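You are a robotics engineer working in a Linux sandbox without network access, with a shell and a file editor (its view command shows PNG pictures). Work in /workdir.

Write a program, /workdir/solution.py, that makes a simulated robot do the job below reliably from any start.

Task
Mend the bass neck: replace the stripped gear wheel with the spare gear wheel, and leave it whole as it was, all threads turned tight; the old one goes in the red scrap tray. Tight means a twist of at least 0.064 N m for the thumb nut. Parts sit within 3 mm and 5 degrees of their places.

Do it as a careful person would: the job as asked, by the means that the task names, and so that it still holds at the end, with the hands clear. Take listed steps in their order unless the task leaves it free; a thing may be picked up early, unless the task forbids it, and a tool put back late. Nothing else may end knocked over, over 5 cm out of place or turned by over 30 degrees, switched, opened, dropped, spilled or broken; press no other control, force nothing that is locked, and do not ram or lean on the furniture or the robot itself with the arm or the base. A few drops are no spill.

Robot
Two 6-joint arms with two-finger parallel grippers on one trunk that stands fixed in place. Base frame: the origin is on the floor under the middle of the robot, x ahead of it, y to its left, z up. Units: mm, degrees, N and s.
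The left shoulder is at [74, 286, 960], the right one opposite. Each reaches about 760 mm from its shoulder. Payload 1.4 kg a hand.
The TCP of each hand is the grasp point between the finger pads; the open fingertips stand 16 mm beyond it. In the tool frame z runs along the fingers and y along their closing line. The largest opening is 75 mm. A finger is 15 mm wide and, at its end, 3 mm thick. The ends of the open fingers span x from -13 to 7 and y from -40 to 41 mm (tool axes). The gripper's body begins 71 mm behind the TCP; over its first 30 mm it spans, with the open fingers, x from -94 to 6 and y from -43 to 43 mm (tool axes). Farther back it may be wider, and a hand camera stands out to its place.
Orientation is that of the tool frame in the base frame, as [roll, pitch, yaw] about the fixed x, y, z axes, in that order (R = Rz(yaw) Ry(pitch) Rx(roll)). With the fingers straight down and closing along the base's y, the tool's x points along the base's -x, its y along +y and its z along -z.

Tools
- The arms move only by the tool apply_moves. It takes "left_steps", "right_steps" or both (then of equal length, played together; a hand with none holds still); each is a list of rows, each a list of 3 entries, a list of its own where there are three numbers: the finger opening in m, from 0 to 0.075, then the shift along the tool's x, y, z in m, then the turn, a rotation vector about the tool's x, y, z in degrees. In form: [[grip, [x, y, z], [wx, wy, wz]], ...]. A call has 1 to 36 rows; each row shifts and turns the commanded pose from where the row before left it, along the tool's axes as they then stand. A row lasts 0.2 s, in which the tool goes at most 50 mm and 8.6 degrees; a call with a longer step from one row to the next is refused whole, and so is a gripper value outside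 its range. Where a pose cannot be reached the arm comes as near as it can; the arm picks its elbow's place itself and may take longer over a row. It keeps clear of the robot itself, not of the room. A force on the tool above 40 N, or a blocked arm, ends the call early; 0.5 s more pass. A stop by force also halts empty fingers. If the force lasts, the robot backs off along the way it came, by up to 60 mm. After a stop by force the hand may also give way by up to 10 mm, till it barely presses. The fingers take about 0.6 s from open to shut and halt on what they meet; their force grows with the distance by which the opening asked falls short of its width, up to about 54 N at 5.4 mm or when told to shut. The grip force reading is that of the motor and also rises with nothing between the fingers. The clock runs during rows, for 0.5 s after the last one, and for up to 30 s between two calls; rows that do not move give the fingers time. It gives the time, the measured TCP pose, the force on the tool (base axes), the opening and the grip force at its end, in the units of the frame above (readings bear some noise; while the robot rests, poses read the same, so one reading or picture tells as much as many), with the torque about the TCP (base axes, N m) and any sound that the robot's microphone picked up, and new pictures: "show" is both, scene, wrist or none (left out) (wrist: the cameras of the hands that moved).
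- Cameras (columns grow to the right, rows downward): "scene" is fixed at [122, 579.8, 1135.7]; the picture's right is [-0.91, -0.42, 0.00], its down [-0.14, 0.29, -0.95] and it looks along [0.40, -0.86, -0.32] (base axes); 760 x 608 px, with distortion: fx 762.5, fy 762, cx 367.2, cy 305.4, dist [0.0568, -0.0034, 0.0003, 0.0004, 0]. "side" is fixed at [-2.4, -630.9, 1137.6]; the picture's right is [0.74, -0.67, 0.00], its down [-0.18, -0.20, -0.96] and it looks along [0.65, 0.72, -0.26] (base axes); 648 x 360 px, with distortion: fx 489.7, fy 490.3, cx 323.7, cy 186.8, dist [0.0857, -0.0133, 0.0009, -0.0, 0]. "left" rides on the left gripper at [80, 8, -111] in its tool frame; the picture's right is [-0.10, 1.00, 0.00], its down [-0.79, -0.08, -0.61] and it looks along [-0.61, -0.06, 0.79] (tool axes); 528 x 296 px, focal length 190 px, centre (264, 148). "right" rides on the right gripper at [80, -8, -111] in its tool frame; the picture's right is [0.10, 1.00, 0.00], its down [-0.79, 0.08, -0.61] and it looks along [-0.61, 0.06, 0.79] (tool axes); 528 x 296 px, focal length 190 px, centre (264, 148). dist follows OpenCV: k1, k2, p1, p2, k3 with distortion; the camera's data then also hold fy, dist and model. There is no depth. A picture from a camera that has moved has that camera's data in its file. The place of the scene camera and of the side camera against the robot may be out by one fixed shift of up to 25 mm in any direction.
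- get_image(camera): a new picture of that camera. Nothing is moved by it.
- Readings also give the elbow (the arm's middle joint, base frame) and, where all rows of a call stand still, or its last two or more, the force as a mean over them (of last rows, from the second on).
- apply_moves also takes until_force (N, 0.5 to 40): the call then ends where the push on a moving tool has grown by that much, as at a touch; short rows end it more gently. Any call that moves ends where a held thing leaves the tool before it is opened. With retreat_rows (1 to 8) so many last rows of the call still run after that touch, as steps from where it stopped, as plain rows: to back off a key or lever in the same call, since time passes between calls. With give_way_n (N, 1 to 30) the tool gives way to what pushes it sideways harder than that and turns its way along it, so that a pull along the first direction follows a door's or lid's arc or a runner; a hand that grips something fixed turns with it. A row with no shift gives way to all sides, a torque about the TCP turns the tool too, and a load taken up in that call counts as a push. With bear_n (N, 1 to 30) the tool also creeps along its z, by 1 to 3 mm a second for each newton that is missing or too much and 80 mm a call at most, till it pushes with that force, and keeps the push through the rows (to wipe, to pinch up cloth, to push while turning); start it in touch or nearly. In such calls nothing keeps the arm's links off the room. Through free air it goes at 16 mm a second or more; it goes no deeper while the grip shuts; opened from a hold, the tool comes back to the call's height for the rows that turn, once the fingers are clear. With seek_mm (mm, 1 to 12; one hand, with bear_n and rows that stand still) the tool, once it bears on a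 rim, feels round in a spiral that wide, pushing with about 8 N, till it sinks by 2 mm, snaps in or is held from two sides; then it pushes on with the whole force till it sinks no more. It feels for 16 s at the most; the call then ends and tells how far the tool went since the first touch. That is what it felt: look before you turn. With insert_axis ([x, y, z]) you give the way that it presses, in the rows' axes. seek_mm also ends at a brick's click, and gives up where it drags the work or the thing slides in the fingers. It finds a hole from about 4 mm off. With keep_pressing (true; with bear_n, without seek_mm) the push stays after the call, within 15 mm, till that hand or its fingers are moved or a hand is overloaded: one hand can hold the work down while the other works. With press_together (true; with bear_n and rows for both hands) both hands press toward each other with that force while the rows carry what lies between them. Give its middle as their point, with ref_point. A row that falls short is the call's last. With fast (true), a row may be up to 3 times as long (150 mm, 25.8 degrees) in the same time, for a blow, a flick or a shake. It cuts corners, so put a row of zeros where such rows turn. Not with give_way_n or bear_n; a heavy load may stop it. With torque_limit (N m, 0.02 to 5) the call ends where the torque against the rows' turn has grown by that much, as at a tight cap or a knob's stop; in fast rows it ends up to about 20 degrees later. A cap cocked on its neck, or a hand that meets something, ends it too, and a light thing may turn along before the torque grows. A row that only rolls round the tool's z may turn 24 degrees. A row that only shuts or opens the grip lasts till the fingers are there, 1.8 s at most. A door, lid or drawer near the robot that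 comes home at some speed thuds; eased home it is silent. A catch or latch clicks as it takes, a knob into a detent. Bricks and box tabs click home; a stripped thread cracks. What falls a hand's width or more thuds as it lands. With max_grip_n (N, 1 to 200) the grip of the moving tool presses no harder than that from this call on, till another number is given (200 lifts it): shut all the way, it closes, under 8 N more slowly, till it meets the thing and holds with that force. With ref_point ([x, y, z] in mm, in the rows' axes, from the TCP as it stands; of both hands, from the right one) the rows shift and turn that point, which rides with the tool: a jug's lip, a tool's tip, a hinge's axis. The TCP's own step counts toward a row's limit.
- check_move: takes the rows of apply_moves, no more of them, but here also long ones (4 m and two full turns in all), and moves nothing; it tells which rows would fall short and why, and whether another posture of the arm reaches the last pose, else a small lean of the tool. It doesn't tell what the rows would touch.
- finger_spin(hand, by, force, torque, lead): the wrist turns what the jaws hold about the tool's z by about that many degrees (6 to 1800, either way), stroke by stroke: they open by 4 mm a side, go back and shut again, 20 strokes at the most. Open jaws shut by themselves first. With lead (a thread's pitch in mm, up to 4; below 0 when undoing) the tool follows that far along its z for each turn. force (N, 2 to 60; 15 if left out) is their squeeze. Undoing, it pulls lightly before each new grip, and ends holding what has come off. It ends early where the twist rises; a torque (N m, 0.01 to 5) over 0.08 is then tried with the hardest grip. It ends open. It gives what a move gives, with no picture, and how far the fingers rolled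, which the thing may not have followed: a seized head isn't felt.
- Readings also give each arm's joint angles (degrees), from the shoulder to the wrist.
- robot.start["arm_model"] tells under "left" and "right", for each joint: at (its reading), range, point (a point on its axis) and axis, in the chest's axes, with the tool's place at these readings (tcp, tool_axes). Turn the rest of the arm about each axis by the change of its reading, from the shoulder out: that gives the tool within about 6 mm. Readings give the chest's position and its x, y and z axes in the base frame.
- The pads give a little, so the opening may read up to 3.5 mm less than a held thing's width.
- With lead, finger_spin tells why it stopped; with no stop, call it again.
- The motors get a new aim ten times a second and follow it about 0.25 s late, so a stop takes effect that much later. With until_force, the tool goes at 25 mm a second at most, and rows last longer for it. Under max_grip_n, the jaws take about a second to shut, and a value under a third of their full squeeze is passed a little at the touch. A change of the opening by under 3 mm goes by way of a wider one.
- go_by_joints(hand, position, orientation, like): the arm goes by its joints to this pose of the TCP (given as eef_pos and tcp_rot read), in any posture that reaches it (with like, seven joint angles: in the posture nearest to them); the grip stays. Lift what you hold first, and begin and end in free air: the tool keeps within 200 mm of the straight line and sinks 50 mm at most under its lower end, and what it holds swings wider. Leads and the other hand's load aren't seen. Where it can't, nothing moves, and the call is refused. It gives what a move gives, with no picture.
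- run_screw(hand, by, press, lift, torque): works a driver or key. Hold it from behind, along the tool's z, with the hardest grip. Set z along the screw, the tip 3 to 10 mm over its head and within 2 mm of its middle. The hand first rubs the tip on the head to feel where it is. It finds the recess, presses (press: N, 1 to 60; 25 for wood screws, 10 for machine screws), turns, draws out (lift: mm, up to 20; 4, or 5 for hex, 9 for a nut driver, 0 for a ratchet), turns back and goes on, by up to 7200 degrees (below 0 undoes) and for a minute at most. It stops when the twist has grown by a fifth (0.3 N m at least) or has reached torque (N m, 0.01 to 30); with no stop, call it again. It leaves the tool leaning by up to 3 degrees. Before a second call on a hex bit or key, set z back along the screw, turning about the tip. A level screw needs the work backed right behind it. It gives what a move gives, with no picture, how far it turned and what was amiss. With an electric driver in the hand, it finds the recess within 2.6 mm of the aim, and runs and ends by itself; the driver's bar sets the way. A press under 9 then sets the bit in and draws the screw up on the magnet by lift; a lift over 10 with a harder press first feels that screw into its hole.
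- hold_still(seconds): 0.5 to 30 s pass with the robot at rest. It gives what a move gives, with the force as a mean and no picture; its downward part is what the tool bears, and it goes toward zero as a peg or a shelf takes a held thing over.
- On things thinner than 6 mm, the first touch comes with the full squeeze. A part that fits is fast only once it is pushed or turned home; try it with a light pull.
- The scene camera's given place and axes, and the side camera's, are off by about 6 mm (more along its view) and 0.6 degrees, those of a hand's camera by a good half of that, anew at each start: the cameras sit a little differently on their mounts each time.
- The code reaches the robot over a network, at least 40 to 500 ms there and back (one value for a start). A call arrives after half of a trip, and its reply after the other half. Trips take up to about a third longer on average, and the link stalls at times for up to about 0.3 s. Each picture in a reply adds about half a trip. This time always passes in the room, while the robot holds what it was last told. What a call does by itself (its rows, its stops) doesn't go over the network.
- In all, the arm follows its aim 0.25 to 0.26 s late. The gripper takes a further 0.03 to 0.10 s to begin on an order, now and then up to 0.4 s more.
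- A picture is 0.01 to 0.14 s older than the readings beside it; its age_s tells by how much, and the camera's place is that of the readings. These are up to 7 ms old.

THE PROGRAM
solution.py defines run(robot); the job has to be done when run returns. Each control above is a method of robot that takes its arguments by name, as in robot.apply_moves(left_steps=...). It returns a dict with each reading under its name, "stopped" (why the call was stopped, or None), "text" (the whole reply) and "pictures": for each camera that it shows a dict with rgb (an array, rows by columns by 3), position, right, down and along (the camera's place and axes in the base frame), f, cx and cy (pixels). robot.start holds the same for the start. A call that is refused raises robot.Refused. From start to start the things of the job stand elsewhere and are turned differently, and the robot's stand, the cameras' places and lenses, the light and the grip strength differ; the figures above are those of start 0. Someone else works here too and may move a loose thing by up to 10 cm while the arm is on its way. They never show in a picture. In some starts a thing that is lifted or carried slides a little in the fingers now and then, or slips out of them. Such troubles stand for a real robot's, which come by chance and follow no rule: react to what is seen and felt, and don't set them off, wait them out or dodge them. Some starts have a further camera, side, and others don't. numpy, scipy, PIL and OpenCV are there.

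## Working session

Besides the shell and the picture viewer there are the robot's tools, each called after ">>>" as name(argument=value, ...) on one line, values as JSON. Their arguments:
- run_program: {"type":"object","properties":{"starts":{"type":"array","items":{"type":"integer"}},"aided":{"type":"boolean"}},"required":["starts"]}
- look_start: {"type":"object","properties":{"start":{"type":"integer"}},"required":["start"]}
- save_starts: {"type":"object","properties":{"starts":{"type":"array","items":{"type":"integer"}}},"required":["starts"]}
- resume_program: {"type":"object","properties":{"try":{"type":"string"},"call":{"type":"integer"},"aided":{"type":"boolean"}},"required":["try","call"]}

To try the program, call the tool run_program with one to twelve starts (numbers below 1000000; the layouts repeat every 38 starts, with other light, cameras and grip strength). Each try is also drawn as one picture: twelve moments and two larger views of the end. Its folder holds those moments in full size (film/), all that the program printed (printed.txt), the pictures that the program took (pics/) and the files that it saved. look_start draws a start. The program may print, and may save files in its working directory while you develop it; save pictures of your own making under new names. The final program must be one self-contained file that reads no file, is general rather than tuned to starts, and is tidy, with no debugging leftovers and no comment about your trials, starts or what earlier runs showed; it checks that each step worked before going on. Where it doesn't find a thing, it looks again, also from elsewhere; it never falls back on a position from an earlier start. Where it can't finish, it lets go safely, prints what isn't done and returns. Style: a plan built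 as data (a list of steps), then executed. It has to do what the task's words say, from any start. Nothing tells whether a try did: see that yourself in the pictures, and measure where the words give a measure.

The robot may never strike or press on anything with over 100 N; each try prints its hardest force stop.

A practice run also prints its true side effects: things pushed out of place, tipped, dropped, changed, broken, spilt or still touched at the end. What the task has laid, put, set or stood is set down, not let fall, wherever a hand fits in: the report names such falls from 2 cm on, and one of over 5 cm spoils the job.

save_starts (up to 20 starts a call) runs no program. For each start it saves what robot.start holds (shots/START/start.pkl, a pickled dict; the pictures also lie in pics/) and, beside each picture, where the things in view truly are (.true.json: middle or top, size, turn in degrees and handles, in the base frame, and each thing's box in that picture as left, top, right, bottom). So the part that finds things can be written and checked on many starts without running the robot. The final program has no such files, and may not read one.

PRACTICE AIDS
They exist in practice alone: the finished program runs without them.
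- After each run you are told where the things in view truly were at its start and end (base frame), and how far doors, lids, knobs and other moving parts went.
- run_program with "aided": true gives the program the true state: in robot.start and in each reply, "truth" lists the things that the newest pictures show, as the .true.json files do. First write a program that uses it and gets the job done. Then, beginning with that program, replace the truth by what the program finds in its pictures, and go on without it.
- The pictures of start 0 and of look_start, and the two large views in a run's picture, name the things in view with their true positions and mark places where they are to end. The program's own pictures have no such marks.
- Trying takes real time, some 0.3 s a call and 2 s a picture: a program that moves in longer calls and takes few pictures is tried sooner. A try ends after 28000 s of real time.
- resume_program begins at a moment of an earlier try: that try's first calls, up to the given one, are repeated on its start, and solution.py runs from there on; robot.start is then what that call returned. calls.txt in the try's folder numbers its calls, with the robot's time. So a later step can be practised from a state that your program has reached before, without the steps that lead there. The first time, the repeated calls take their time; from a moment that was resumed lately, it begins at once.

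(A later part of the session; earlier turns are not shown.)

```bash
cd /workdir && sed -n 1,560p cand_v6.py
```

```text
"""Replace the stripped gear wheel of a bass tuner, guided by the hand cameras.

Lengths are in mm and angles in radians, unless a name says otherwise.
"""
import itertools
from collections import namedtuple
from contextlib import suppress

import cv2
import numpy as np
from scipy import ndimage
from scipy.optimize import least_squares, minimize
from scipy.spatial import ConvexHull
from scipy.spatial.transform import Rotation

UP = np.array([0.0, 0.0, 1.0])
DEG = np.pi / 180

# The parts of a tuner. seat: the height of a part's underside below the top of the stack;
# tint: how much warmer, greener and lighter than the blue mat it looks.
Part = namedtuple("Part", "name radius height seat tint")
NUT = Part("thumb nut", 9.0, 8.0, 8.0, (0.28, -0.05, -1.2))
WASHER = Part("washer", 8.0, 5.0, 13.0, (0.33, 0.02, 0.8))
OLD = Part("stripped gear wheel", 12.5, 8.0, 21.0, (1.1, 0.05, -0.65))
SPARE = Part("spare gear wheel", 12.5, 8.0, 21.0, (1.45, 0.3, 0.2))
TUNER_GRID = (76.0, 54.0)       # along and across the neck
STACK_OVER_TABLE = 82.0

# Half of the headstock, from the middle of the stacks' tops, with x towards its end.
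HEAD_RIM = np.array([(98, 0, -26), (82, 45, -26), (10, 46, -26), (-57, 47, -26), (-90, 17, -26)], float)
BOARD = (102.0, 53.0)
KEYS, KEY_RADIUS = np.array([(55, 78, -17), (-21, 78, -17)], float), 15.0

# The right gripper in its tool frame (the left one is its mirror image).
TIP = 16.0
FINGER = np.array([(-44.0, 2.05, -26.55), (-17.85, 0.2, 1.75), (-4.8, 0.1, 15.7), (5.15, 0.2, 15.95),
                   (5.85, 2.6, 16.35), (5.95, 7.5, -11.1), (6.3, 24.05, -51.4)])
FINGER_HULL = np.array([(6, 3, 16), (-5, 3, 16), (6, 8, -11), (-20, 3, 0), (6, 16, -31), (-44, 8, -26),
                        (6, 25, -50), (-45, 25, -50), (-68, 8, -38), (-92, 8, -44)], float)
BODY_HULL = np.array([(6, 48, -71), (6, -48, -71), (-94, 48, -71), (-94, -48, -71), (45, -8, -116)], float)
CAMERA_HULL = np.array([(85, 3, -106), (85, -19, -106), (101, 3, -122), (101, -19, -122)], float)
CAMERA_PLACE = np.array([80.3, -8.0, -110.6])
CAMERA_AXES = Rotation.from_matrix([[0.0973, -0.7868, -0.6095], [0.9953, 0.0768, 0.0598],
                                    [-0.0003, -0.6124, 0.7906]]).as_matrix()

# The robot keeps its hands ahead of its trunk, over this half width; the cameras may come a little nearer.
TRUNK_FRONT, TRUNK_HALF_WIDTH, CAMERA_LEEWAY = 181.0, 230.0, 15.0


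class Trouble(Exception):
    """A step that did not work out."""


class Lost(Trouble):
    """A part that can't be found."""


class OutOfReach(Trouble):
    """A pose that an arm can't take."""


class Stopped(Trouble):
    """A move that ended early."""


# ---------------------------------------------------------------- geometry

def turn(vector):
    return cv2.Rodrigues(np.asarray(vector, float))[0]


def turn_vector(matrix):
    return Rotation.from_matrix(matrix).as_rotvec()


def pointing(heading, lean=0.0):
    """Tool axes for fingers that point down, leaning by lean towards where the camera faces."""
    return turn([0, 0, heading]) @ np.diag([-1.0, 1.0, -1.0]) @ turn([0, -lean, 0])


def heading_of(axes):
    return np.arctan2(-axes[0, 1], axes[1, 1])


def lean_of(axes):
    return np.arcsin(-axes[2, 0])


def length(vector):
    return float(np.linalg.norm(vector))


def unit(vectors):
    return vectors / np.maximum(np.linalg.norm(vectors, axis=-1, keepdims=True), 1e-9)


def at_height(point, z):
    return np.array([point[0], point[1], z], float)


def circle(count):
    angle = (np.arange(count) + 0.5) * 2 * np.pi / count
    return np.stack([np.cos(angle), np.sin(angle), 0 * angle], -1)


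class Chain:
    """An arm's kinematics."""
    JOINTS = [0, 1, 3, 4, 5, 6]

    def __init__(self, start, side):
        model = start["arm_model"][side]
        chest = np.array(start["chest position"], float)
        axes = np.array(start["chest axes"], float).T
        self.home = np.radians(np.array(model["at"])[self.JOINTS])
        self.low, self.high = np.radians(np.array(model["range"])[self.JOINTS]).T
        self.points = np.array(model["point"])[self.JOINTS] @ axes.T + chest
        self.axes = unit(np.array(model["axis"])[self.JOINTS] @ axes.T)
        self.tcp = axes @ model["tcp"] + chest
        self.tool = Rotation.from_matrix(axes @ np.array(model["tool_axes"]).T).as_matrix()

    def links(self, joints):
        rot, shift, axes, points = np.eye(3), np.zeros(3), [], []
        for axis, point, angle in zip(self.axes, self.points, joints - self.home):
            axes.append(rot @ axis)
            points.append(rot @ point + shift)
            rot = rot @ turn(axis * angle)
            shift = points[-1] - rot @ point
        return rot @ self.tcp + shift, rot @ self.tool, np.array(axes), np.array(points)

    def pose(self, joints):
        return self.links(joints)[:2]

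    def solve(self, place, rot, joints):
        """Joint angles for a pose, near the given ones; None if out of reach. Limits aren't looked at."""
        for _ in range(40):
            tcp, tool, axes, points = self.links(joints)
            miss = np.r_[place - tcp, 200 * turn_vector(rot @ tool.T)]
            if length(miss) < 0.01:
                return joints
            slope = np.vstack([np.cross(axes, tcp - points).T, 200 * axes.T])
            step = np.linalg.solve(slope.T @ slope + 20 * np.eye(6), slope.T @ miss)
            joints = joints + step * min(1.0, 0.4 / np.abs(step).max())
        return None


# ---------------------------------------------------------------- pictures

def sample(image, pixels):
    flat = pixels.reshape(-1, 2)
    values = ndimage.map_coordinates(image, [flat[:, 1], flat[:, 0]], order=1, mode="nearest")
    return values.reshape(pixels.shape[:-1])


def find_edges(image, pixels, normals, reach):
    """Along each normal, the offset and the strength of the best rising edge within reach."""
    along = np.arange(-reach - 1, reach + 1.01, 0.25)
    profile = sample(image, pixels[:, None] + along[None, :, None] * normals[:, None])
    rise = ndimage.gaussian_filter1d(profile[:, 4:] - profile[:, :-4], 1.5, axis=1)
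    along = along[2:-2]
    peak = np.zeros(rise.shape, bool)
    peak[:, 1:-1] = (rise[:, 1:-1] >= rise[:, 2:]) & (rise[:, 1:-1] > rise[:, :-2])
    score = peak * np.sqrt(np.maximum(rise, 0)) * np.exp(-0.5 * (along / (0.9 * reach)) ** 2)
    best, row = np.clip(score.argmax(1), 1, len(along) - 2), np.arange(len(pixels))
    before, top, after = rise[row, best - 1], rise[row, best], rise[row, best + 1]
    fine = np.clip(0.5 * (before - after) / np.minimum(before - 2 * top + after, -1e-6), -1, 1)
    return along[best] + 0.25 * fine, top * peak[row, best]


def fit_edges(measure, prior, reaches, start=None, noise=0.4, tolerance=0.55):
    """Fit parameters of prior covariance prior to edges.

    measure(x, reach) gives each edge's offset in pixels, its weight and the offset's slope by x.
    Returns the parameters, their covariance and which edges agree with them.
    """
    stiffness = np.linalg.inv(prior)
    x = np.zeros(len(prior)) if start is None else np.array(start, float)
    for reach in reaches:
        offset, trust, slope = measure(x, reach)
        step = np.zeros(len(x))
        for _ in range(6):
            miss = offset - slope @ step
            weight = trust / (1 + (miss / (0.25 * reach)) ** 2) ** 2 / noise ** 2
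            normal = slope.T @ (slope * weight[:, None]) + stiffness
            step = np.linalg.solve(normal, slope.T @ (weight * offset) - stiffness @ x)
        x = x + step
    return x, np.linalg.inv(normal), (trust > 0.2) & (np.abs(miss) < tolerance)


class View:
    """A picture and the pose of the camera that took it."""

    def __init__(self, picture, place=None, axes=None):
        self.picture = picture
        self.rgb = picture["rgb"].astype(np.float32)
        self.grey = self.rgb.mean(2)
        self.free = np.ones(self.grey.shape, np.float32)
        self.tint = None
        self.focal = np.array([picture["f"], picture.get("fy", picture["f"])])
        self.centre = np.array([picture["cx"], picture["cy"]]) - 0.5
        self.bend = picture["dist"][:2] if "dist" in picture else (0.0, 0.0)
        self.place = np.array(picture["position"], float) if place is None else place
        self.axes = np.array([picture[k] for k in ("right", "down", "along")]).T if axes is None else axes

    def posed(self, place, axes):
        view = object.__new__(View)
        view.__dict__.update(self.__dict__, place=place, axes=axes)
        return view

    def moved(self, x):
        return self.posed(self.place + x[:3], turn(x[3:6]) @ self.axes)

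    def stretch(self, flat):
        square = np.minimum((flat ** 2).sum(-1, keepdims=True), 2.0)
        return 1 + self.bend[0] * square + self.bend[1] * square ** 2

    def project(self, points):
        local = (np.asarray(points) - self.place) @ self.axes
        flat = local[..., :2] / np.maximum(local[..., 2:], 1e-3)
        return self.centre + self.focal * flat * self.stretch(flat)

    def on_plane(self, pixels, z):
        bent = flat = (np.asarray(pixels, float) - self.centre) / self.focal
        for _ in range(4):
            flat = bent / self.stretch(flat)
        rays = np.concatenate([flat, np.ones(flat.shape[:-1] + (1,))], -1) @ self.axes.T
        return self.place + rays * (z - self.place[2]) / np.minimum(rays[..., 2:], -1e-3)

    def sees(self, pixels):
        """1 where a pixel is in the picture and clear of the gripper."""
        size = np.array(self.grey.shape[::-1])
        inside = ((pixels > 2) & (pixels < size - 3)).all(-1)
        return inside * (sample(self.free, pixels) > 0.99)

    def from_above(self, image, middle, half, step=1.0):
        """The image as a map of the level plane through middle: values, validity and the points."""
        line = np.arange(-half, half + 1e-6, step)
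        points = np.stack(np.broadcast_arrays(line[None] + middle[0], line[:, None] + middle[1], middle[2]), -1)
        pixels = np.clip(self.project(points), -1e4, 1e4).astype(np.float32)
        return cv2.remap(image, pixels, None, cv2.INTER_LINEAR), self.sees(pixels) > 0, points

    def normals(self, points, tangents, outward):
        """Pixels of outline points, and the outline's normals there."""
        pixels = self.project(points)
        along = self.project(points + 0.01 * tangents) - pixels
        normals = unit(np.stack([along[:, 1], -along[:, 0]], -1))
        side = ((self.project(points + 0.01 * outward) - pixels) * normals).sum(1)
        return pixels, normals * np.where(side < 0, -1, 1)[:, None]

    def outline(self, top, radius, height, count=48, axes=np.eye(3)):
        """The outline of an upright cylinder: its points, their pixels and the normals."""
        outward = circle(count) @ axes.T
        points = top + radius * outward
        points -= np.outer(((self.place - points) * outward).sum(1) > 0, height * axes[:, 2])
        return (points,) + self.normals(points, np.cross(axes[:, 2], outward), outward)

    def shift_slope(self, points, normals):
        """How far edges move along their normals as the points shift."""
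        pixels = self.project(points)
        return np.stack([((self.project(points + 0.01 * e) - pixels) * normals).sum(1) * 100
                         for e in np.eye(3)], -1)

    def pose_slope(self, points, normals):
        """How far edges move along their normals as the camera shifts and turns."""
        slope = self.shift_slope(points, normals)
        return -np.hstack([slope, np.cross(points - self.place, slope)])

    def hide(self, points, margin=3):
        corners = np.clip(self.project(points), -3000, 3000)
        hull = cv2.convexHull(np.round(corners * 16).astype(np.int32))
        cv2.fillConvexPoly(self.free, hull, 0.0, cv2.LINE_8, 4)
        cv2.polylines(self.free, [hull], True, 0.0, margin, cv2.LINE_8, 4)


class Mount:
    """Where a hand's camera sits in the tool frame, found from the fingers' outline in its pictures."""
    SAMPLES = (8, 5, 4, 2, 8, 12)

    def __init__(self, side):
        self.mirror = np.array([1.0, 1.0 if side == "right" else -1.0, 1.0])
        self.place = CAMERA_PLACE * self.mirror
        self.axes = self.mirror[:, None] * CAMERA_AXES * [self.mirror[1], 1, 1]
        self.shots = []
        self.nominal = (self.place, self.axes)

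    def finger_outline(self, view, opening):
        points, tangents, flip = [], [], []
        for side in (1, -1):
            corners = (FINGER + [0, opening / 2, 0]) * [1, side, 1]
            for a, b, count in zip(corners, corners[1:], self.SAMPLES):
                for share in (np.arange(count) + 1) / (count + 1):
                    points.append(a + share * (b - a))
                    tangents.append(side * (b - a))
        points = np.array(points)
        pixels = view.project(points)
        along = view.project(points + 0.01 * np.array(tangents)) - pixels
        return points, pixels, unit(np.stack([along[:, 1], -along[:, 0]], -1))

    def learn(self, picture, opening):
        """Take in one more picture of the wide open, empty fingers."""
        self.shots.append((View(picture, *self.nominal), opening))
        shifts = np.array(list(itertools.product(np.arange(-11.0, 11.1), repeat=3)))
        score = 0
        for view, width in self.shots[-3:]:
            points, _, normals = self.finger_outline(view, width)
            light = ndimage.gaussian_filter(np.log(view.grey + 10), 0.8)
            pixels = view.project(points[None] - shifts[:, None])
            rise = sample(light, pixels + 1.5 * normals) - sample(light, pixels - 1.5 * normals)
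            score = score + np.clip(rise, -0.2, 0.4).mean(1)

        def measure(x, reach):
            found = []
            for shot, gap in self.shots:
                shot = shot.moved(x)
                spots, seen, outward = self.finger_outline(shot, gap)
                offset, strength = find_edges(shot.grey, seen, outward, reach)
                found.append((offset, np.clip((strength - 5) / 15, 0, 1), shot.pose_slope(spots, outward)))
            return [np.concatenate(column) for column in zip(*found)]

        prior = np.diag([3.0] * 3 + [0.3 * DEG] * 3) ** 2
        x, _, _ = fit_edges(measure, prior, (3, 2, 1.5, 1.5), np.r_[shifts[score.argmax()], 0, 0, 0], 0.25)
        fitted = self.shots[0][0].moved(x)
        self.place, self.axes = fitted.place, fitted.axes

    def view(self, picture, opening):
        """The picture as a view in the tool frame, with the gripper masked."""
        view = View(picture, self.place, self.axes)
        base = np.array([(6.3, 25.5, -68.0), (6.0, 0.0, -68.0), (-90.0, 2.0, -68.0), (-90.0, 25.5, -68.0)])
        for side in (1, -1):
            for piece in (FINGER[1:6], np.vstack([FINGER[[0, 1, 5, 6]], base])):
                view.hide((piece + [0, opening / 2, 0]) * [1, side, 1])
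        view.hide(np.array(list(itertools.product((7.0, -90.0), (-48.0, 48.0), (-61.0, -115.0)))))
        return view


# ---------------------------------------------------------------- the arms

class Load:
    """A part in the fingers: the middle of its underside and its axes, in the tool frame."""

    def __init__(self, part, bottom, pose):
        place, rot = pose
        self.part, self.bottom, self.axes = part, rot.T @ (bottom - place), rot.T
        self.bottom[1] = 0.0

    def rims(self, margin=0.0):
        rim = circle(12) * (self.part.radius + margin)
        return self.bottom + np.vstack([rim - margin * UP, rim + (self.part.height + margin) * UP]) @ self.axes.T


class Arm:
    """One arm: its motion, and its true pose as far as the readings and the pictures tell it.

    The true pose is that of the joint readings plus an error. The error (an offset and some play
    in each joint, and a shift of the whole) is estimated by a Kalman filter from sightings of the nuts.
    """
    PLAY = np.array([0.15, 0.15, 0.25, 0.25, 0.2, 0.2]) * DEG
    SHAKE = np.array([0.2, 0.5, -0.45, 0.3, 0.12, 0.25]) * DEG          # hardly moves the tool up or down
    TREMBLE = np.array([0.2, 0.5, 0.45, -0.3, 0.12, 0.25]) * DEG        # taps the tool up and down
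    PACE = np.array([7.5, 4.5, 4.5, 4.5, 7.5, 7.5]) * DEG               # the most that the joints turn in a row

    def __init__(self, robot, side):
        self.robot, self.side = robot, side
        self.chain = Chain(robot.start, side)
        self.mount = Mount(side)
        self.error = np.zeros(15)
        self.doubt = np.diag(np.r_[np.array([3, 2, 3, 3, 3, 3]) * DEG, self.PLAY, [12.0] * 3]) ** 2
        self.joints = self.chain.home
        self.read(robot.start)
        self.aim = self.joints
        self.grip = 75.0
        self.load = None
        self.way_out = None     # a pose to go by before rising, where something hangs over the fingertips
        self.parked = self.sighted = False
        self.mount.learn(robot.start["pictures"][side], self.opening)
        self.mat = mat_colour(robot.start["pictures"][side])

    def read(self, reply):
        self.reply = reply
        self.opening = reply[self.side + "_opening"]
        self.twist = reply[self.side + "_torque"][2]
        rough = np.radians(np.array(reply[self.side + "_joint angles"])[Chain.JOINTS])
        rot = Rotation.from_euler("xyz", reply[self.side + "_tcp_rot"], degrees=True).as_matrix()
        joints = self.chain.solve(np.array(reply[self.side + "_eef_pos"]), rot, rough)
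        joints = rough if joints is None else joints
        moved, self.joints = np.abs(joints - self.joints), joints
        kept = np.exp(-0.2 - moved / (0.5 * DEG))
        fade = np.r_[np.ones(6), kept, np.ones(3)]
        self.error = self.error * fade
        drift = (0.04 * DEG) ** 2 * moved / DEG
        self.doubt = np.outer(fade, fade) * self.doubt + np.diag(np.r_[drift, self.PLAY ** 2 * (1 - kept ** 2), 0, 0, 0])

    @property
    def slack(self):
        return self.error[:6] + self.error[6:12]

    def pose(self, joints=None):
        """The true pose of the tool."""
        place, rot = self.chain.pose((self.joints if joints is None else joints) + self.slack)
        return place + self.error[12:], rot

    def tips(self):
        """The true place of the point between the fingertips."""
        place, rot = self.pose()
        return place + TIP * rot[:, 2]

    def bearing(self, point):
        """The heading from the arm's base to a point."""
        out = point - self.chain.points[0]
        return np.arctan2(out[1], out[0])

    def holds(self, part):
        return -4.0 < self.opening - 2 * part.radius < 1.7 or (part is OLD and 20 < self.opening < 26)

    def hull(self, opening):
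        """Points on the outside of the hand, in the tool frame."""
        fingers = np.vstack([(FINGER_HULL + [0, opening / 2, 0]) * [1, side, 1] for side in (1, -1)])
        return np.vstack([fingers, BODY_HULL, CAMERA_HULL]) * self.mount.mirror

    def pieces(self, opening):
        """The planes of two convex bodies that hold the hand: the gripper, and the camera on its bracket."""
        hull, count = self.hull(opening), len(CAMERA_HULL) + 1
        bracket = np.vstack([hull[-count:], hull[-count:] * [0, 1, 1]])
        return [ConvexHull(points).equations for points in (hull[:-count], bracket)]

    def lowest(self):
        """The true height of the hand's lowest point."""
        place, rot = self.pose()
        return place[2] + (self.hull(self.opening) @ rot[2]).min()

    def joints_for(self, place, rot, near=None):
        """The joint readings at which the tool truly has this pose; None if there are none."""
        if near is None:
            near = np.array([self.bearing(place) * self.chain.axes[0, 2], 0.8, 1.2, 1.1, np.pi / 2, 0.0])
            twist = turn_vector(self.chain.pose(near)[1].T @ rot)[2]
            near[5] = twist * np.sign(self.chain.axes[5] @ self.chain.tool[:, 2])
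        joints = self.chain.solve(place - self.error[12:], rot, near + self.slack)
        return None if joints is None else joints - self.slack

    def room(self, joints):
        """The least angle that is left to a joint's end, a straight elbow or (at a degree a mm) the trunk."""
        if joints is None:
            return -np.pi
        place, rot = self.chain.pose(joints)
        hand = place + self.hull(44) @ rot.T
        hand[-len(CAMERA_HULL):, 0] += CAMERA_LEEWAY
        trunk = np.maximum(hand[:, 0] - TRUNK_FRONT, np.abs(hand[:, 1]) - TRUNK_HALF_WIDTH).min()
        # A hand that pitches down more than it reads has an elbow that is straighter than it reads.
        straight = 2 * np.arccos(min(0.985, 0.9865 - 0.393 * self.slack[1:4].sum()))
        return min((joints - self.chain.low).min(), (self.chain.high - joints).min(), joints[2] - straight, trunk * DEG)

    def room_at(self, place, rot):
        return self.room(self.joints_for(place, rot))

    # -- seeing

    def hand_view(self):
        """The hand camera's latest picture, as a view in the tool frame."""
        if self.side not in self.reply.get("pictures", {}):
            self.reply["pictures"] = self.robot.get_image(camera=self.side)["pictures"]
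        view = self.mount.view(self.reply["pictures"][self.side], self.opening)
        view.tint = tints(view.rgb, self.mat)
        return view

    def view(self):
        """The hand camera's latest picture without the load, posed as the filter has it."""
        view, (place, rot) = self.hand_view(), self.pose()
        if self.load:
            view.hide(self.load.rims(1.5))
        return view.posed(place + rot @ view.place, rot @ view.axes)

    def camera_doubt(self, view):
        """The slope of the camera's pose by the filter's state, and the pose's covariance."""
        _, _, axes, points = self.chain.links(self.joints + self.slack)
        by_joint = np.vstack([np.cross(axes, view.place - self.error[12:] - points).T, axes.T])
        slope = np.hstack([by_joint, by_joint, np.eye(6, 3)])
        return slope, slope @ self.doubt @ slope.T + np.diag([0.1] * 3 + [0.05 * DEG] * 3) ** 2

    def correct(self, view, change, left):
        """Take in that the camera's pose differs from the view's by change, with the covariance left."""
        slope, spread = self.camera_doubt(view)
        gain = self.doubt @ slope.T @ np.linalg.inv(spread)
        self.error = self.error + gain @ change
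        self.doubt = self.doubt - gain @ (spread - left) @ gain.T
        self.sighted = True

    def mistrust(self):
        """Allow for a new shift and turn of the arm against the nuts."""
        self.doubt = self.doubt + np.diag([2 * DEG] + [0.0] * 11 + [15.0, 15.0, 1.0]) ** 2

    # -- moving

    def play(self, path, grips=None, **options):
        """Send the arm's aim through these joint readings, a row for each."""
        grips = [self.grip] * len(path) if grips is None else grips
        show = options.pop("show", "none")
        for first in range(0, len(path), 36):
            rows, (place, rot) = [], self.chain.pose(self.aim)
            for joints, grip in zip(path[first:first + 36], grips[first:first + 36]):
                next_place, next_rot = self.chain.pose(joints)
                rows.append([float(grip) / 1000, (rot.T @ (next_place - place) / 1000).tolist(),
                             np.degrees(turn_vector(rot.T @ next_rot)).tolist()])
                place, rot, self.aim, self.grip = next_place, next_rot, joints, grip
            last = first + 36 >= len(path)
            try:
                reply = self.robot.apply_moves(**{self.side + "_steps": rows}, show=show if last else "none", **options)
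            except self.robot.Refused as refusal:
                self.aim = self.joints
                raise Trouble(f"a move was refused: {refusal}")
            self.read(reply)
            if reply["stopped"] or "short by" in reply["text"] or "out of reach" in reply["text"]:
                self.aim = self.joints
                raise Stopped(f"the {self.side} arm stopped: {reply['stopped'] or 'out of reach'}")
        if self.load and not self.holds(self.load.part):
            raise Trouble(f"the {self.load.part.name} has left the fingers")

    def line(self, place, rot, step, arch=0.0):
        """Joint readings from the aim straight to a true pose, with the middle of the way raised by arch."""
        origin, tool = self.pose(self.aim)
        goal, way = self.joints_for(place, rot), length(place - origin)
        if self.room(goal) < 0:
            raise OutOfReach(f"the {self.side} arm can't reach {np.round(place)}")
        count = int(np.ceil(max(1, way / step, (np.abs(goal - self.aim) / (0.8 * self.PACE)).max(),
                                length(turn_vector(tool.T @ rot)) / (6 * DEG))))
        path = []
        for share in np.arange(1, count + 1) / count:
            blend, point = self.aim + share * (goal - self.aim), origin + share * (place - origin)
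            joints = self.joints_for(point, self.pose(blend)[1], blend)
            joints = joints if self.room(joints) > min(0.0, self.room(blend)) else blend
            rise = min(arch, 0.6 * way * min(share, 1 - share)) / max(350.0, length((point - self.chain.points[1])[:2]))
            rise = np.clip(self.chain.high[3] - joints[3] - DEG, 0, rise)
            path.append(joints + rise * np.array([0, -1, 0, 1, 0, 0]))
        return self.in_small_steps(self.aim, path)

    def in_small_steps(self, joints, path):
        fine = []
        for goal in path:
            (a, rot_a), (b, rot_b) = self.chain.pose(joints), self.chain.pose(goal)
            count = 1 + int(max(length(b - a) / 40, length(turn_vector(rot_a.T @ rot_b)) / (7.5 * DEG),
                                (np.abs(goal - joints) / self.PACE).max()))
            fine += [joints + (goal - joints) * (k + 1) / count for k in range(count)]
            joints = goal
        return fine

    def shake(self, joints):
        """A dying wiggle about these readings, which frees the joints from their friction."""
        return [joints + self.SHAKE * size * (-1) ** k for k, size in enumerate(np.linspace(2, 0.2, 12))] + [joints]

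    def tremble(self, place, rot, radius=0.0, size=1.0, **options):
        """Creep to a true pose and spiral round it, trembling so that friction doesn't hold the joints back."""
        path = self.line(place, rot, 1.5)
        for k in range(1, int(9 * radius)):
            offset = turn([0, 0, 2.6 * np.sqrt(k)])[:, 0] * np.sqrt(k * radius / 9)
            path.append(self.joints_for(place + offset, rot, path[-1]))
        path += self.line(place, rot, 100.0)[-1:] * 4
        sizes = size * np.minimum(1, np.arange(len(path))[::-1] / 4) * (-1) ** np.arange(len(path))
        self.play(list(path + sizes[:, None] * self.TREMBLE), **options)

    def go(self, place, rot, grip=None, step=25.0, arch=0.0, shake=False, **options):
        """Go to a true pose in a straight line."""
        path = self.line(place, rot, step, arch)
```

```bash
cd /workdir && sed -n 560,1100p cand_v6.py
```

```text
        path = self.line(place, rot, step, arch)
        self.grip = self.grip if grip is None else grip
        self.play(path + (self.shake(path[-1]) if shake else path[-1:]), **options)

    def settle(self, place, rot, **options):
        """Go to a true pose in free air, and learn by how much the arm sags there."""
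        self.go(place, rot, shake=True, **options)
        self.aim = self.joints

    def swing(self, place, headings, rise=0.0, round_point=(0.0, 0.0), **options):
        """Roll the upright tool from the first heading to the second, with a point of it (x, y) kept at place."""
        path, joints = [], self.aim
        count = int(abs(headings[1] - headings[0]) / (7 * DEG)) + 1
        for share in np.arange(1, count + 1) / count:
            rot = pointing(np.interp(share, (0, 1), headings))
            joints = self.joints_for(place + share * rise * UP - rot @ at_height(round_point, 0), rot, joints)
            if joints is None:
                raise Trouble(f"the {self.side} hand can't turn over {np.round(place)}")
            path.append(joints)
        self.play(self.in_small_steps(self.aim, path) + path[-1:], **options)

    def close(self, force=200, **options):
        self.grip = 0.0
        self.play([self.aim] * 2, max_grip_n=force, **options)

    def open(self, opening):
        self.grip, self.load = opening, None
        self.play([self.aim] * 2)


# ---------------------------------------------------------------- the headstock

def nut_like_spots(view, middle, half):
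    """Dark rings round a bright stud in the level plane through middle: rows of x, y and contrast."""
    light, valid, points = view.from_above(np.log(view.rgb.max(2) + 8), middle, half)
    radius = np.hypot(*np.mgrid[-14:15, -14:15])

    def mean(image, low, high):
        ring = ((radius >= low) & (radius < high)).astype(np.float32)
        return cv2.filter2D(image.astype(np.float32), -1, ring / ring.sum())

    body = mean(light, 4.5, 7.5)
    score = np.minimum(ndimage.maximum_filter(mean(light, 0, 1.6), 3) - body, mean(light, 10.5, 13) - body)
    score *= mean(valid, 0, 7) > 0.8
    peaks = (score == ndimage.maximum_filter(score, 11)) & (score > 0.3)
    spots = np.c_[points[peaks][:, :2], score[peaks]]
    return spots[np.argsort(-spots[:, 2])[:14]]


def fit_nuts(view, tops, prior, start=None, reaches=(4, 3, 2, 1.5, 1.5)):
    """The change of the camera's pose that lays the nuts' outlines on the picture."""
    def measure(x, reach):
        moved = view.moved(x)
        points, pixels, normals = map(np.concatenate, zip(*[moved.outline(t, NUT.radius, NUT.height) for t in tops]))
        pixels = pixels + x[6] * normals
        offset, strength = find_edges(view.grey, pixels, normals, reach)
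        trust = np.clip((strength - 6) / 20, 0, 1) * view.sees(pixels)
        return offset, trust, np.c_[moved.pose_slope(points, normals), np.ones(len(points))]

    spread = np.diag([0.0] * 6 + [0.15 ** 2])
    spread[:6, :6] = prior
    x, left, good = fit_edges(measure, spread, reaches, None if start is None else np.r_[start, 0])
    return x[:6], left[:6, :6], good.reshape(len(tops), -1).mean(1)


class Head:
    """The four tuners. All places are reckoned from where their nuts were first seen."""

    def __init__(self, middle, heading):
        self.heading = heading
        self.move(middle, heading)
        self.table = self.middle[2] - STACK_OVER_TABLE
        self.marks = list(range(4))         # the tuners whose nuts serve as landmarks
        self.stripped = self.others = None
        self.end = 1                        # 1 if the headstock's end lies ahead along the heading, else -1

    def move(self, middle, heading):
        """Put the headstock at a new place, turned by less than a quarter turn."""
        self.middle = np.array(middle, float)
        self.heading += (heading - self.heading + 90 * DEG) % np.pi - 90 * DEG
        corners = [(a * TUNER_GRID[0] / 2, b * TUNER_GRID[1] / 2, 0) for a in (-1, 1) for b in (-1, 1)]
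        self.tops = self.middle + corners @ turn([0, 0, self.heading]).T

    @property
    def work(self):
        """The top of the stripped tuner's stack."""
        return self.tops[self.stripped]

    @classmethod
    def find(cls, view, prior):
        """The headstock in a view from high above, or None."""
        best, found = 2.0, None
        for z in view.place[2] - np.array([180.0, 225.0, 280.0]):
            spots = nut_like_spots(view, view.on_plane(view.centre, z), 220)[:, :2]
            for a, b in itertools.permutations(spots, 2):
                scale = length(b - a) / TUNER_GRID[0]
                across = np.array([a[1] - b[1], b[0] - a[0]]) * TUNER_GRID[1] / TUNER_GRID[0]
                corners = np.array([a, b, a + across, b + across])
                gaps = np.linalg.norm(spots[None] - corners[:, None], axis=2)
                if abs(scale - 1) < 0.15 and (gaps.min(1) < 10).sum() >= 3:
                    head = cls(view.place + (at_height(corners.mean(0), z) - view.place) / scale,
                               np.arctan2(b[1] - a[1], b[0] - a[0]))
                    shares = fit_nuts(view, head.tops, prior, reaches=(6, 4, 3, 2, 1.5))[2]
                    if shares.sum() > best:
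                        best, found = shares.sum(), head
        return found

    def both_halves(self, points, end):
        whole = np.vstack([points * (end, side, 1) for side in (1, -1)])
        return self.middle + whole @ turn([0, 0, self.heading]).T

    def find_end(self, space):
        """The keys are where no camera has seen through to the mat."""
        paddles = np.vstack([key + 0.5 * KEY_RADIUS * circle(8) for key in KEYS])
        self.end = min((1, -1), key=lambda end: space.free(self.both_halves(paddles, end)).sum())

    def beside(self, points):
        """Which points are not over the board that the neck is tied to."""
        along, across, _ = np.moveaxis((points - self.middle) @ turn([0, 0, self.heading]), -1, 0)
        return (np.abs(across) > BOARD[1]) | (self.end * along > BOARD[0])

    def gap(self, pieces, path, rot):
        """How near convex pieces (their planes, in the tool frame) come to the headstock and its keys on a path."""
        rim = np.linspace(HEAD_RIM[:-1], HEAD_RIM[1:], 7).reshape(-1, 3)
        keys = [key + np.vstack([KEY_RADIUS * circle(10), (0, -1.5 * KEY_RADIUS, 0)]) for key in KEYS]
        points = np.vstack([self.both_halves(np.vstack([rim] + keys), self.end)] + [top + 9 * circle(6) for top in self.tops])
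        points = (points - path[:, None]).reshape(-1, 3) @ rot
        return min((points @ planes[:, :3].T + planes[:, 3]).max(1).min() for planes in pieces)

    def rings(self):
        return np.vstack([self.tops[k] + 13 * circle(8) for k in self.marks])

    @staticmethod
    def face(view, middle, radius):
        """Pixels of a ring's half on the camera's side, or None where they are hidden."""
        outward = circle(40)
        pixels = view.project(middle + radius * outward[outward @ unit(at_height(view.place - middle, 0)) > 0.2])
        return pixels if len(pixels) and view.sees(pixels).all() else None

    def pick_stripped(self, views):
        """The stripped gear wheel is dull brown where the others are yellow."""
        yellows = []
        for top in self.tops:
            faces = [(view, self.face(view, top - (WASHER.seat + 0.5) * UP, 11.3)) for view in views]
            seen = [np.median(sample(view.rgb[..., 1] - view.rgb[..., 2], pixels))
                    for view, pixels in faces if pixels is not None]
            yellows.append(np.median(seen) if seen else np.inf)
        worst, *others = np.argsort(yellows)
        if not yellows[worst] < 0.6 * yellows[others[0]] < np.inf:
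            raise Trouble("no gear wheel looks stripped")
        self.stripped, self.others = worst, others

    def shows(self, view, part):
        """Whether this part is the top one on the stud, by the colour where its face should be."""
        pixels = self.face(view, self.work - (part.seat - part.height) * UP, part.radius - 2.3)
        if pixels is None:
            return False
        warm, green = (np.median(sample(view.tint[..., k], pixels)) for k in range(2))
        return (warm > 1.0 and green > 0.12) == (part is SPARE)

    def stands_higher(self, view):
        """By how much the mended tuner's nut stands higher than the others."""
        def measure(x, reach):
            points, pixels, normals = view.outline(self.work + x * UP, NUT.radius, NUT.height)
            offset, strength = find_edges(view.grey, pixels, normals, reach)
            return offset, np.clip((strength - 3) / 12, 0, 1) * view.sees(pixels), view.shift_slope(points, normals)[:, 2:]

        fits = [fit_edges(measure, np.array([[25.0]]), (3, 2, 1.5), [start]) for start in (-5.0, 0.0, 5.0)]
        return max(fits, key=lambda fit: fit[2].sum())[0][0]

    def guesses(self, view, prior):
        """Changes of the camera's pose that lay the nuts on nut-like spots, the likeliest first."""
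        tops, spots = self.tops[self.marks], nut_like_spots(view, self.middle, 110)
        whiten, tried = np.linalg.inv(np.linalg.cholesky(prior)), {}
        for top, spot in itertools.product(tops, spots):
            gaps = np.linalg.norm(spots[None, :, :2] - (tops - top)[:, None, :2] - spot[:2], axis=2)
            pairs = tuple((k, j) for k, j in enumerate(gaps.argmin(1)) if gaps[k, j] < 14)
            if len(pairs) < 2 or pairs in tried or length(spot[:2] - top[:2]) > 60:
                continue
            mine, seen = map(list, zip(*pairs))
            pixels = view.project(np.c_[spots[seen, :2], tops[mine, 2]])
            fit = least_squares(lambda x: np.r_[(view.moved(x).project(tops[mine]) - pixels).ravel(), whiten @ x],
                                np.zeros(6), x_scale=[1] * 3 + [0.01] * 3)
            tried[pairs] = (fit.cost - 6 * len(pairs), fit.x)
        return [x for _, x in sorted(tried.values(), key=lambda entry: entry[0])[:3]]

    def sight(self, arm):
        """Correct the arm's pose by the nuts in its picture. Gives the number of nuts that were seen."""
        view = arm.view()
        prior, tops = arm.camera_doubt(view)[1], self.tops[self.marks]
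        shown = np.array([view.sees(view.outline(top, NUT.radius, NUT.height)[1]).mean() for top in tops])
        fits = [fit_nuts(view, tops, prior)]
        if fits[0][2].sum() < 0.7 * shown.sum():
            fits += [fit_nuts(view, tops, prior, start) for start in self.guesses(view, prior)]
        change, left, shares = max(fits, key=lambda fit: fit[2].sum())
        count = int((shares > 0.5).sum())
        if count < 1 or shares.sum() < 0.55 * shown.sum():
            return 0
        arm.correct(view, change, left)
        return count


# ---------------------------------------------------------------- the mat and what lies on it

def log_colours(rgb):
    return np.log(cv2.GaussianBlur(rgb.astype(np.float32), (0, 0), 0.8) + 4)


def mat_colour(picture):
    """The logarithm of the blue mat's colour, as this camera renders it."""
    colours = log_colours(picture["rgb"]).reshape(-1, 3)
    blue = np.where(colours.mean(1) > np.log(30), colours[:, 2] - colours[:, 0], -9)
    level = np.percentile(blue, 93)
    for _ in range(4):
        near = np.abs(blue - level) < 0.12
        level = np.median(blue[near])
    return np.median(colours[near], 0)


def tints(rgb, mat):
    """For each pixel, how much warmer, greener and lighter than the mat it is."""
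    return (log_colours(rgb) - mat) @ np.array([[1, -0.5, 1 / 3], [0, 1, 1 / 3], [-1, -0.5, 1 / 3]], np.float32)


def mat_mask(view):
    warm, green, light = np.moveaxis(view.tint, -1, 0)
    return ((np.abs(warm + 0.02) < 0.22) & (np.abs(green) < 0.08) & (light > -1.5) & (light < 0.55)) * view.free


def red_mask(view):
    warm, green, _ = np.moveaxis(view.tint, -1, 0)
    return ((warm > 0.8) & (green < -0.17 * warm)) * view.free


def likeness(view, part):
    """An image that is about 0 on the mat and 1 on the part."""
    weights = np.array(part.tint) / np.array([0.1, 0.06, 0.25]) ** 2
    return view.tint @ (weights / (weights @ part.tint)).astype(np.float32)


def fit_part(view, part, top, spread, axes=np.eye(3)):
    """Lay a part's outline on its edges against the mat: its top's middle, and the share that was found."""
    image = -likeness(view, part)

    def measure(x, reach):
        points, pixels, normals = view.outline(top + x[:3], part.radius + x[3], part.height, axes=axes)
        offset, strength = find_edges(image, pixels, normals, reach)
        slope = view.shift_slope(points, normals)
        outward = circle(len(points)) @ axes.T
        trust = np.clip((strength - 0.05) / 0.1, 0, 1) * view.sees(pixels + normals)
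        return offset, trust, np.c_[slope, (slope * outward).sum(1)]

    x, _, good = fit_edges(measure, np.diag(np.r_[spread, 0.5]) ** 2, (6, 4, 3.5, 3), noise=0.7, tolerance=1.3)
    _, pixels, normals = view.outline(top + x[:3], part.radius, part.height, axes=axes)
    return top + x[:3], min(1.0, good.mean() / max(view.sees(pixels + normals).mean(), 0.5))


def find_part(view, part, middle, half):
    """Where such a part lies on the mat within half of middle, or None."""
    step, mask, plane = (1.0 if half < 150 else 2.0), mat_mask(view), middle + part.height * UP
    mat, valid, points = view.from_above(mask, plane, half, step)
    body = view.from_above(np.clip(2 * likeness(view, part), 0, 1) * (1 - mask), plane, half, step)[0] * valid
    size = int((part.radius + 14) / step)
    radius = step * np.hypot(*np.mgrid[-size:size + 1, -size:size + 1])

    def mean(image, low, high):
        ring = ((radius >= low) & (radius < high)).astype(np.float32)
        return cv2.filter2D(image.astype(np.float32), -1, ring / ring.sum(), borderType=cv2.BORDER_CONSTANT)

    outer = (part.radius + 2, part.radius + 12)
    score = mean(body, 4.0, part.radius) * mean(mat, *outer) / np.maximum(mean(valid, *outer), 0.5)
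    score = cv2.GaussianBlur(score, (0, 0), 1.0)
    peaks = (score == ndimage.maximum_filter(score, int(16 / step))) & (score > 0.2)
    best, found = 0.5, None
    for top in points[peaks][np.argsort(-score[peaks])[:10]]:
        top, share = fit_part(view, part, top, (5.0, 5.0, 0.01))
        face = view.project(top + (part.radius + 3) / 2 * circle(24))
        ring = view.project(top - part.height / 2 * UP + (part.radius + 9) * circle(32))
        around = sample(mask, ring) > 0.5
        if around.sum() < 10 or view.sees(face).mean() < 0.6 or unit(view.place - top)[2] < 0.5:
            continue
        tint = np.array([np.median(sample(view.tint[..., k], face)) for k in range(3)])
        tint[2] -= np.median(sample(view.tint[..., 2], ring[around]))
        oddness = {kind: length((tint - kind.tint) / [0.35, 0.12, 0.45]) for kind in (NUT, WASHER, OLD, SPARE)}
        expected = np.exp(-(length(top - plane) / 15) ** 2)
        quality = share * min(1.0, around.sum() / view.sees(ring).sum()) - 0.11 * oddness[part] ** 2 + 0.25 * expected
        if quality > best and min(oddness, key=oddness.get) is part:
            best, found = quality, top - part.height * UP
    return found


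class Tray:
    """The red scrap tray."""
    HALF, WALL, HEIGHT, FLOOR = np.array([55.0, 40.0]), 5.0, 28.0, 4.0

    def __init__(self, middle, heading):
        self.middle, self.heading, self.axes = middle, heading, turn([0, 0, heading])
        box = itertools.product(*zip(-self.HALF, self.HALF), (0.0, self.HEIGHT))
        self.corners = middle + np.array(list(box)) @ self.axes.T
        self.floor = middle + self.FLOOR * UP

    def match(self, view, red):
        """How well the tray's outline and the red pixels cover each other."""
        hull = cv2.convexHull(np.round(np.clip(view.project(self.corners), -3000, 3000) * 16).astype(np.int32))
        shape = cv2.fillConvexPoly(np.zeros(red.shape, np.float32), hull, 1.0, cv2.LINE_8, 4) * view.free
        common = (shape * red).sum()
        return common / max(shape.sum() + red.sum() - common, 0.7 * cv2.contourArea(hull) / 256, 1.0)

    @classmethod
    def find(cls, view, middle):
        """The tray in a view of the mat around middle, or None."""
        red = cv2.morphologyEx(red_mask(view), cv2.MORPH_CLOSE, np.ones((5, 5))) * view.free
        plan, valid, points = view.from_above(red, middle + cls.HEIGHT / 2 * UP, 400, 4.0)
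        density = cv2.blur(plan * valid, (17, 17))
        if density.max() < 0.6:
            return None
        guess = at_height(points[density > 0.95 * density.max()].mean(0), middle[2])
        rows, columns = np.nonzero(red)
        far = np.linalg.norm(view.on_plane(np.c_[columns, rows], guess[2] + cls.HEIGHT / 2) - guess, axis=1) > 120
        red[rows[far], columns[far]] = 0

        def posed(x):
            return cls(guess + [x[0], x[1], 0], x[2] / 50)

        fits = [minimize(lambda x: -posed(x).match(view, red), np.zeros(3), method="Nelder-Mead", options={
            "initial_simplex": np.array([0, 0, 50 * heading]) + 10 * np.eye(4, 3), "xatol": 0.3, "fatol": 0.002})
            for heading in np.arange(4) * np.pi / 4]
        best = min(fits, key=lambda fit: fit.fun)
        return posed(best.x) if -best.fun > 0.75 else None

    def still_there(self, view):
        """Whether what the view shows of the tray's place is red."""
        red, valid, points = view.from_above(red_mask(view), self.middle + self.HEIGHT * UP, 70, 2.0)
        inside = valid & (np.abs((points - self.middle) @ self.axes)[..., :2] < self.HALF - 5).all(-1)
        return inside.sum() < 50 or red[inside].mean() > 0.8

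    def beyond(self, points):
        """How far points lie outside the tray, seen from above."""
        return (np.abs(((points - self.middle) @ self.axes)[..., :2]) - self.HALF).max(-1)

    def covers(self, points):
        return self.beyond(points) < np.where(points[..., 2] > self.middle[2] + self.HEIGHT + 3, 15, 3)

    def clears(self, points):
        """Which of the points in or over the tray don't touch its walls."""
        return (self.beyond(points) < -self.WALL) | (points[..., 2] > self.middle[2] + self.HEIGHT + 3)

    def holds(self, view, part):
        """Whether a brown patch of the part's size lies amid the tray's red."""
        level = self.floor + part.height * UP
        red, valid, points = view.from_above(red_mask(view), level, 90)
        red = (red > 0.5) & valid & (self.beyond(points) < 20)
        if not red.any():
            return False
        hull = cv2.convexHull(np.argwhere(red)[:, ::-1].astype(np.int32))
        inside = cv2.erode(cv2.fillConvexPoly(np.zeros(red.shape, np.uint8), hull, 1), np.ones((7, 7)))
        warm, _, light = np.moveaxis(view.from_above(view.tint, level, 90)[0], -1, 0)
        brown = inside * (valid & ~red & (warm > 0.6) & (light < 0))
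        return cv2.morphologyEx(brown, cv2.MORPH_OPEN, np.ones((6, 6))).sum() > part.radius ** 2


class Space:
    """What is known to be free: any point that a camera has seen the mat through."""

    def __init__(self):
        self.views = []
        self.ground = False                             # a map of where the mat has been seen
        self.edges = np.array([[0.0, 0.0, -1.0]])       # the lines that bound it

    def add(self, view, middle):
        mask = cv2.erode(mat_mask(view), np.ones((3, 3)), borderType=cv2.BORDER_CONSTANT, borderValue=0)
        self.views = self.views[:16] + self.views[16:][-8:] + [(view, mask)]
        mat, valid, points = view.from_above(mask, middle, 360, 6.0)
        self.ground = self.ground | (valid & (mat > 0.9))
        patches, _ = ndimage.label(ndimage.binary_opening(self.ground, np.ones((5, 5))))
        large = (patches > 0) & (np.bincount(patches.ravel())[patches] > 500)
        if large.any():
            self.edges = ConvexHull(points[large][:, :2]).equations

    def off_mat(self, points):
        return (points[..., :2] @ self.edges[:, :2].T + self.edges[:, 2]).max(-1) > 0

    def free(self, points):
        flat = points.reshape(-1, 3)
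        free = np.zeros(len(flat), bool)
        for view, mask in self.views:
            free[~free] = sample(mask, view.project(flat[~free])) > 0.9
        return free.reshape(points.shape[:-1])


# ---------------------------------------------------------------- getting about

# Where the hands look over the bench from: x, y, z, heading and lean (degrees).
LOOKOUTS = {"right": [(380, -110, 930, 30, 0), (400, -40, 920, 100, 0), (420, -160, 920, -40, 0),
                      (300, 0, 920, 45, 0), (450, -100, 920, 25, 15), (330, -280, 920, -20, 0)],
            "left": [(450, 130, 920, -95, 0), (400, 60, 920, -35, 0), (420, 80, 920, 45, 0),
                     (560, 80, 900, -25, 25), (300, 150, 920, -30, 0)]}
LEANS = (0, 10, -15, 20, -25, 30, -30, 35, 40, 45, 50, 55)      # degrees, for picking and laying
TRAY_LEANS = LEANS + (60, 65)
TOUCH_DRIFT = 2.0       # the soft arm's fingertips slide forward by so much as they come down on something
HOVER = 9.0             # the height of the fingertips before they touch down
MOST_RISK = 40          # so many points of the hand's hull, at most, may pass through unseen space
Way = namedtuple("Way", "cost risk arm place rot door")     # door: whence the hand comes for the last bit
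PARKING = {"right": (240, -280, 1000, 0, 5), "left": (240, 300, 1000, 0, 5)}


def pose_from(row):
    return np.array(row[:3], float), pointing(row[3] * DEG, row[4] * DEG)


class Bench:
    """The two arms, what they know of the bench, and how they move loose parts about on it."""

    def __init__(self, robot):
        self.left, self.right = Arm(robot, "left"), Arm(robot, "right")
        self.head = self.tray = None
        self.space = Space()
        self.places = {}        # where each loose part was last seen, or lost
        self.failed = []        # the ways that didn't lead to a part
        self.attempt = 0
        self.dice = np.random.default_rng(1)

    def on_table(self, point):
        return at_height(point, self.head.table)

    def safe_height(self, arm, rot):
        """The height of the TCP at which the whole hand clears the headstock."""
        return self.head.middle[2] + 24 - (arm.hull(50) @ rot[2]).min()

    def aloft(self, arm, place, rot, extra=0.0):
        """The pose nearest to this one that the arm reaches with the whole hand above the headstock."""
        out = turn([0, 0, arm.bearing(place)])
        for back, tilt in ((0, 0), (0, 4), (15, 0), (-15, 0), (0, 9), (30, 4), (0, 15), (60, 4), (60, 15)):
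            spot, axes = place - back * out[:, 0], turn(-tilt * DEG * out[:, 1]) @ rot
            if self.head:
                spot[2] = max(spot[2], self.safe_height(arm, axes) + extra)
            if arm.room_at(spot, axes) > 2 * DEG:
                return spot, axes
        raise OutOfReach(f"the {arm.side} arm can't reach {np.round(place)}")

    def rise(self, arm):
        """Go straight up until the hand truly is higher than the headstock."""
        way_out, arm.way_out = arm.way_out, None
        if way_out:
            arm.go(*way_out, step=6.0)
        for _ in range(3):
            place, rot = arm.pose()
            if not self.head or place[2] > self.safe_height(arm, rot) - 6:
                return
            place, rot = self.aloft(arm, place, rot, 5.0)
            arm.go(place, rot, step=12.0)
            if arm.pose()[0][2] < place[2] - 11:
                arm.aim = arm.joints
        raise Trouble(f"the {arm.side} hand doesn't get clear of the work")

    def park(self, arm):
        if not arm.parked:
            self.rise(arm)
            arm.go(*self.aloft(arm, *pose_from(PARKING[arm.side])), step=40.0, arch=25.0)
            arm.parked = True

    def travel(self, arm, place, rot, grip=None):
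        """Go to a pose, or over it if it is low, with the other arm out of the way; and look."""
        place, rot = self.aloft(arm, place, rot)
        self.park(self.left if arm is self.right else self.right)
        arm.parked = False
        self.rise(arm)
        arm.settle(place, rot, grip=grip, arch=25.0, show="wrist")
        if arm.opening > 74 and len(arm.mount.shots) < 6:
            arm.mount.learn(arm.reply["pictures"][arm.side], arm.opening)
        if self.head:
            self.head.sight(arm)
        view = arm.view()
        if arm.sighted:
            self.space.add(view, self.on_table(self.head.middle))
        return view

    def reach(self, arm, place, rot, tolerance):
        """Bring the tool to a pose in free air, as exactly as the nuts in the picture tell it."""
        for _ in range(6):
            arm.settle(place, rot, step=7.0, show="wrist")
            self.head.sight(arm)
            if (np.abs(arm.tips() - place - TIP * rot[:, 2]) < tolerance).all():
                return

    def risk(self, points, wanted=None):
        """For each point, how likely it is to be inside something."""
        height = points[..., 2] - self.head.middle[2]
        to_head = np.linalg.norm((points - self.head.middle)[..., :2], axis=-1)
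        airy = self.head.beside(points) & (points[..., 2] > self.head.table + 35) & (to_head < 220)
        airy |= self.space.off_mat(points) & (to_head < 320)
        clear = self.space.free(points) | ((height > 10) & (to_head < 150))
        clear |= (height > 35) & (np.linalg.norm(points[..., :2], axis=-1) < 520)
        if self.tray:
            clear = np.where(self.tray.covers(points), self.tray.clears(points), clear)
        for part, place in self.places.items():
            if part is not wanted:
                clear &= np.linalg.norm(points - place, axis=-1) > part.radius + 7
        return ~clear * np.select([airy, height > 25], [0.04, 0.1], 1.0)

    def way_risk(self, arm, opening, pieces, place, rot, door, wanted):
        """How much stands in the hand's way, as it comes down by the door to this place."""
        margins = np.array([(6, 0, 0), (-6, 0, 0), (0, 6, 0), (0, -6, 0)])
        stops = place + np.array([2 * UP, door, door + 25 * UP])
        risk = self.risk((arm.hull(opening) @ rot.T)[:, None, None] + stops[:, None] + margins, wanted).sum()
        path = place + np.vstack([0 * UP, np.linspace(HOVER * UP, door, 4), np.linspace(door, door + 70 * UP, 12)])
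        return risk + 8 * max(0.0, 6 - self.head.gap(pieces, path, rot))

    def ways_to(self, arm, point, opening, wanted=None, leans=LEANS):
        """Ways to bring the fingertips down on a point, the cheapest first."""
        ways, pieces = [], arm.pieces(opening)
        for lean in leans:
            awkward = abs(lean) / 10 + 2 * (lean < 0) + max(0, lean - (35 if wanted else 55)) / 4
            if ways and awkward > min(way.cost for way in ways) + 3:
                continue
            for roll in np.arange(-105, 106, 10) * DEG:
                rot = pointing(arm.bearing(point) + roll, lean * DEG)
                pad = rot @ [np.interp(lean, (-15, 0, 45), (-5.0, 0.5, 6.0)), 0.0, TIP]
                place = point - at_height(pad, (arm.hull(opening) @ rot[2]).min())
                door = 25 * UP + (lean * at_height(rot[:, 0], 0) * 1.3 if wanted and lean < 0 else 0)
                room = arm.room_at(place - 10 * UP, rot)
                room = min(room, arm.room_at(place + door + 15 * UP, rot)) if room > 4 * DEG else room
                if room > 4 * DEG:
                    risk = self.way_risk(arm, opening, pieces, place, rot, door, wanted)
                    tried = sum(way.arm is arm and length(way.place - place) < 25 and length(way.rot - rot) < 0.7
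                                for way in self.failed)
                    cost = awkward + abs(roll) + max(0.0, 3.5 - room / (5 * DEG)) + risk + 2.5 * tried
                    ways.append(Way(cost + self.dice.normal() * 0.5 * self.attempt, risk, arm, place, rot, door))
        return sorted(ways, key=lambda way: way.cost)

    def vantage(self, arm, points, roll):
        """A pose from which the hand's camera sees these points well."""
        middle, shot, choices = points.mean(0), arm.hand_view(), []
        out = turn([0, 0, arm.bearing(middle)])
        for lean, back, side in itertools.product((0, 15, 30), range(-40, 201, 20), (-50, 0, 50)):
            rot = pointing(arm.bearing(middle) + roll, lean * DEG)
            place = at_height(middle + out @ [-back, side, 0], self.safe_height(arm, rot) + 25)
            view = shot.posed(place + rot @ shot.place, rot @ shot.axes)
            seen = view.sees(view.project(points)).mean()
            choices.append((seen - length(view.place - middle) / 1000 - lean / 300, place, rot))
        for _, place, rot in sorted(choices, key=lambda choice: -choice[0]):
```

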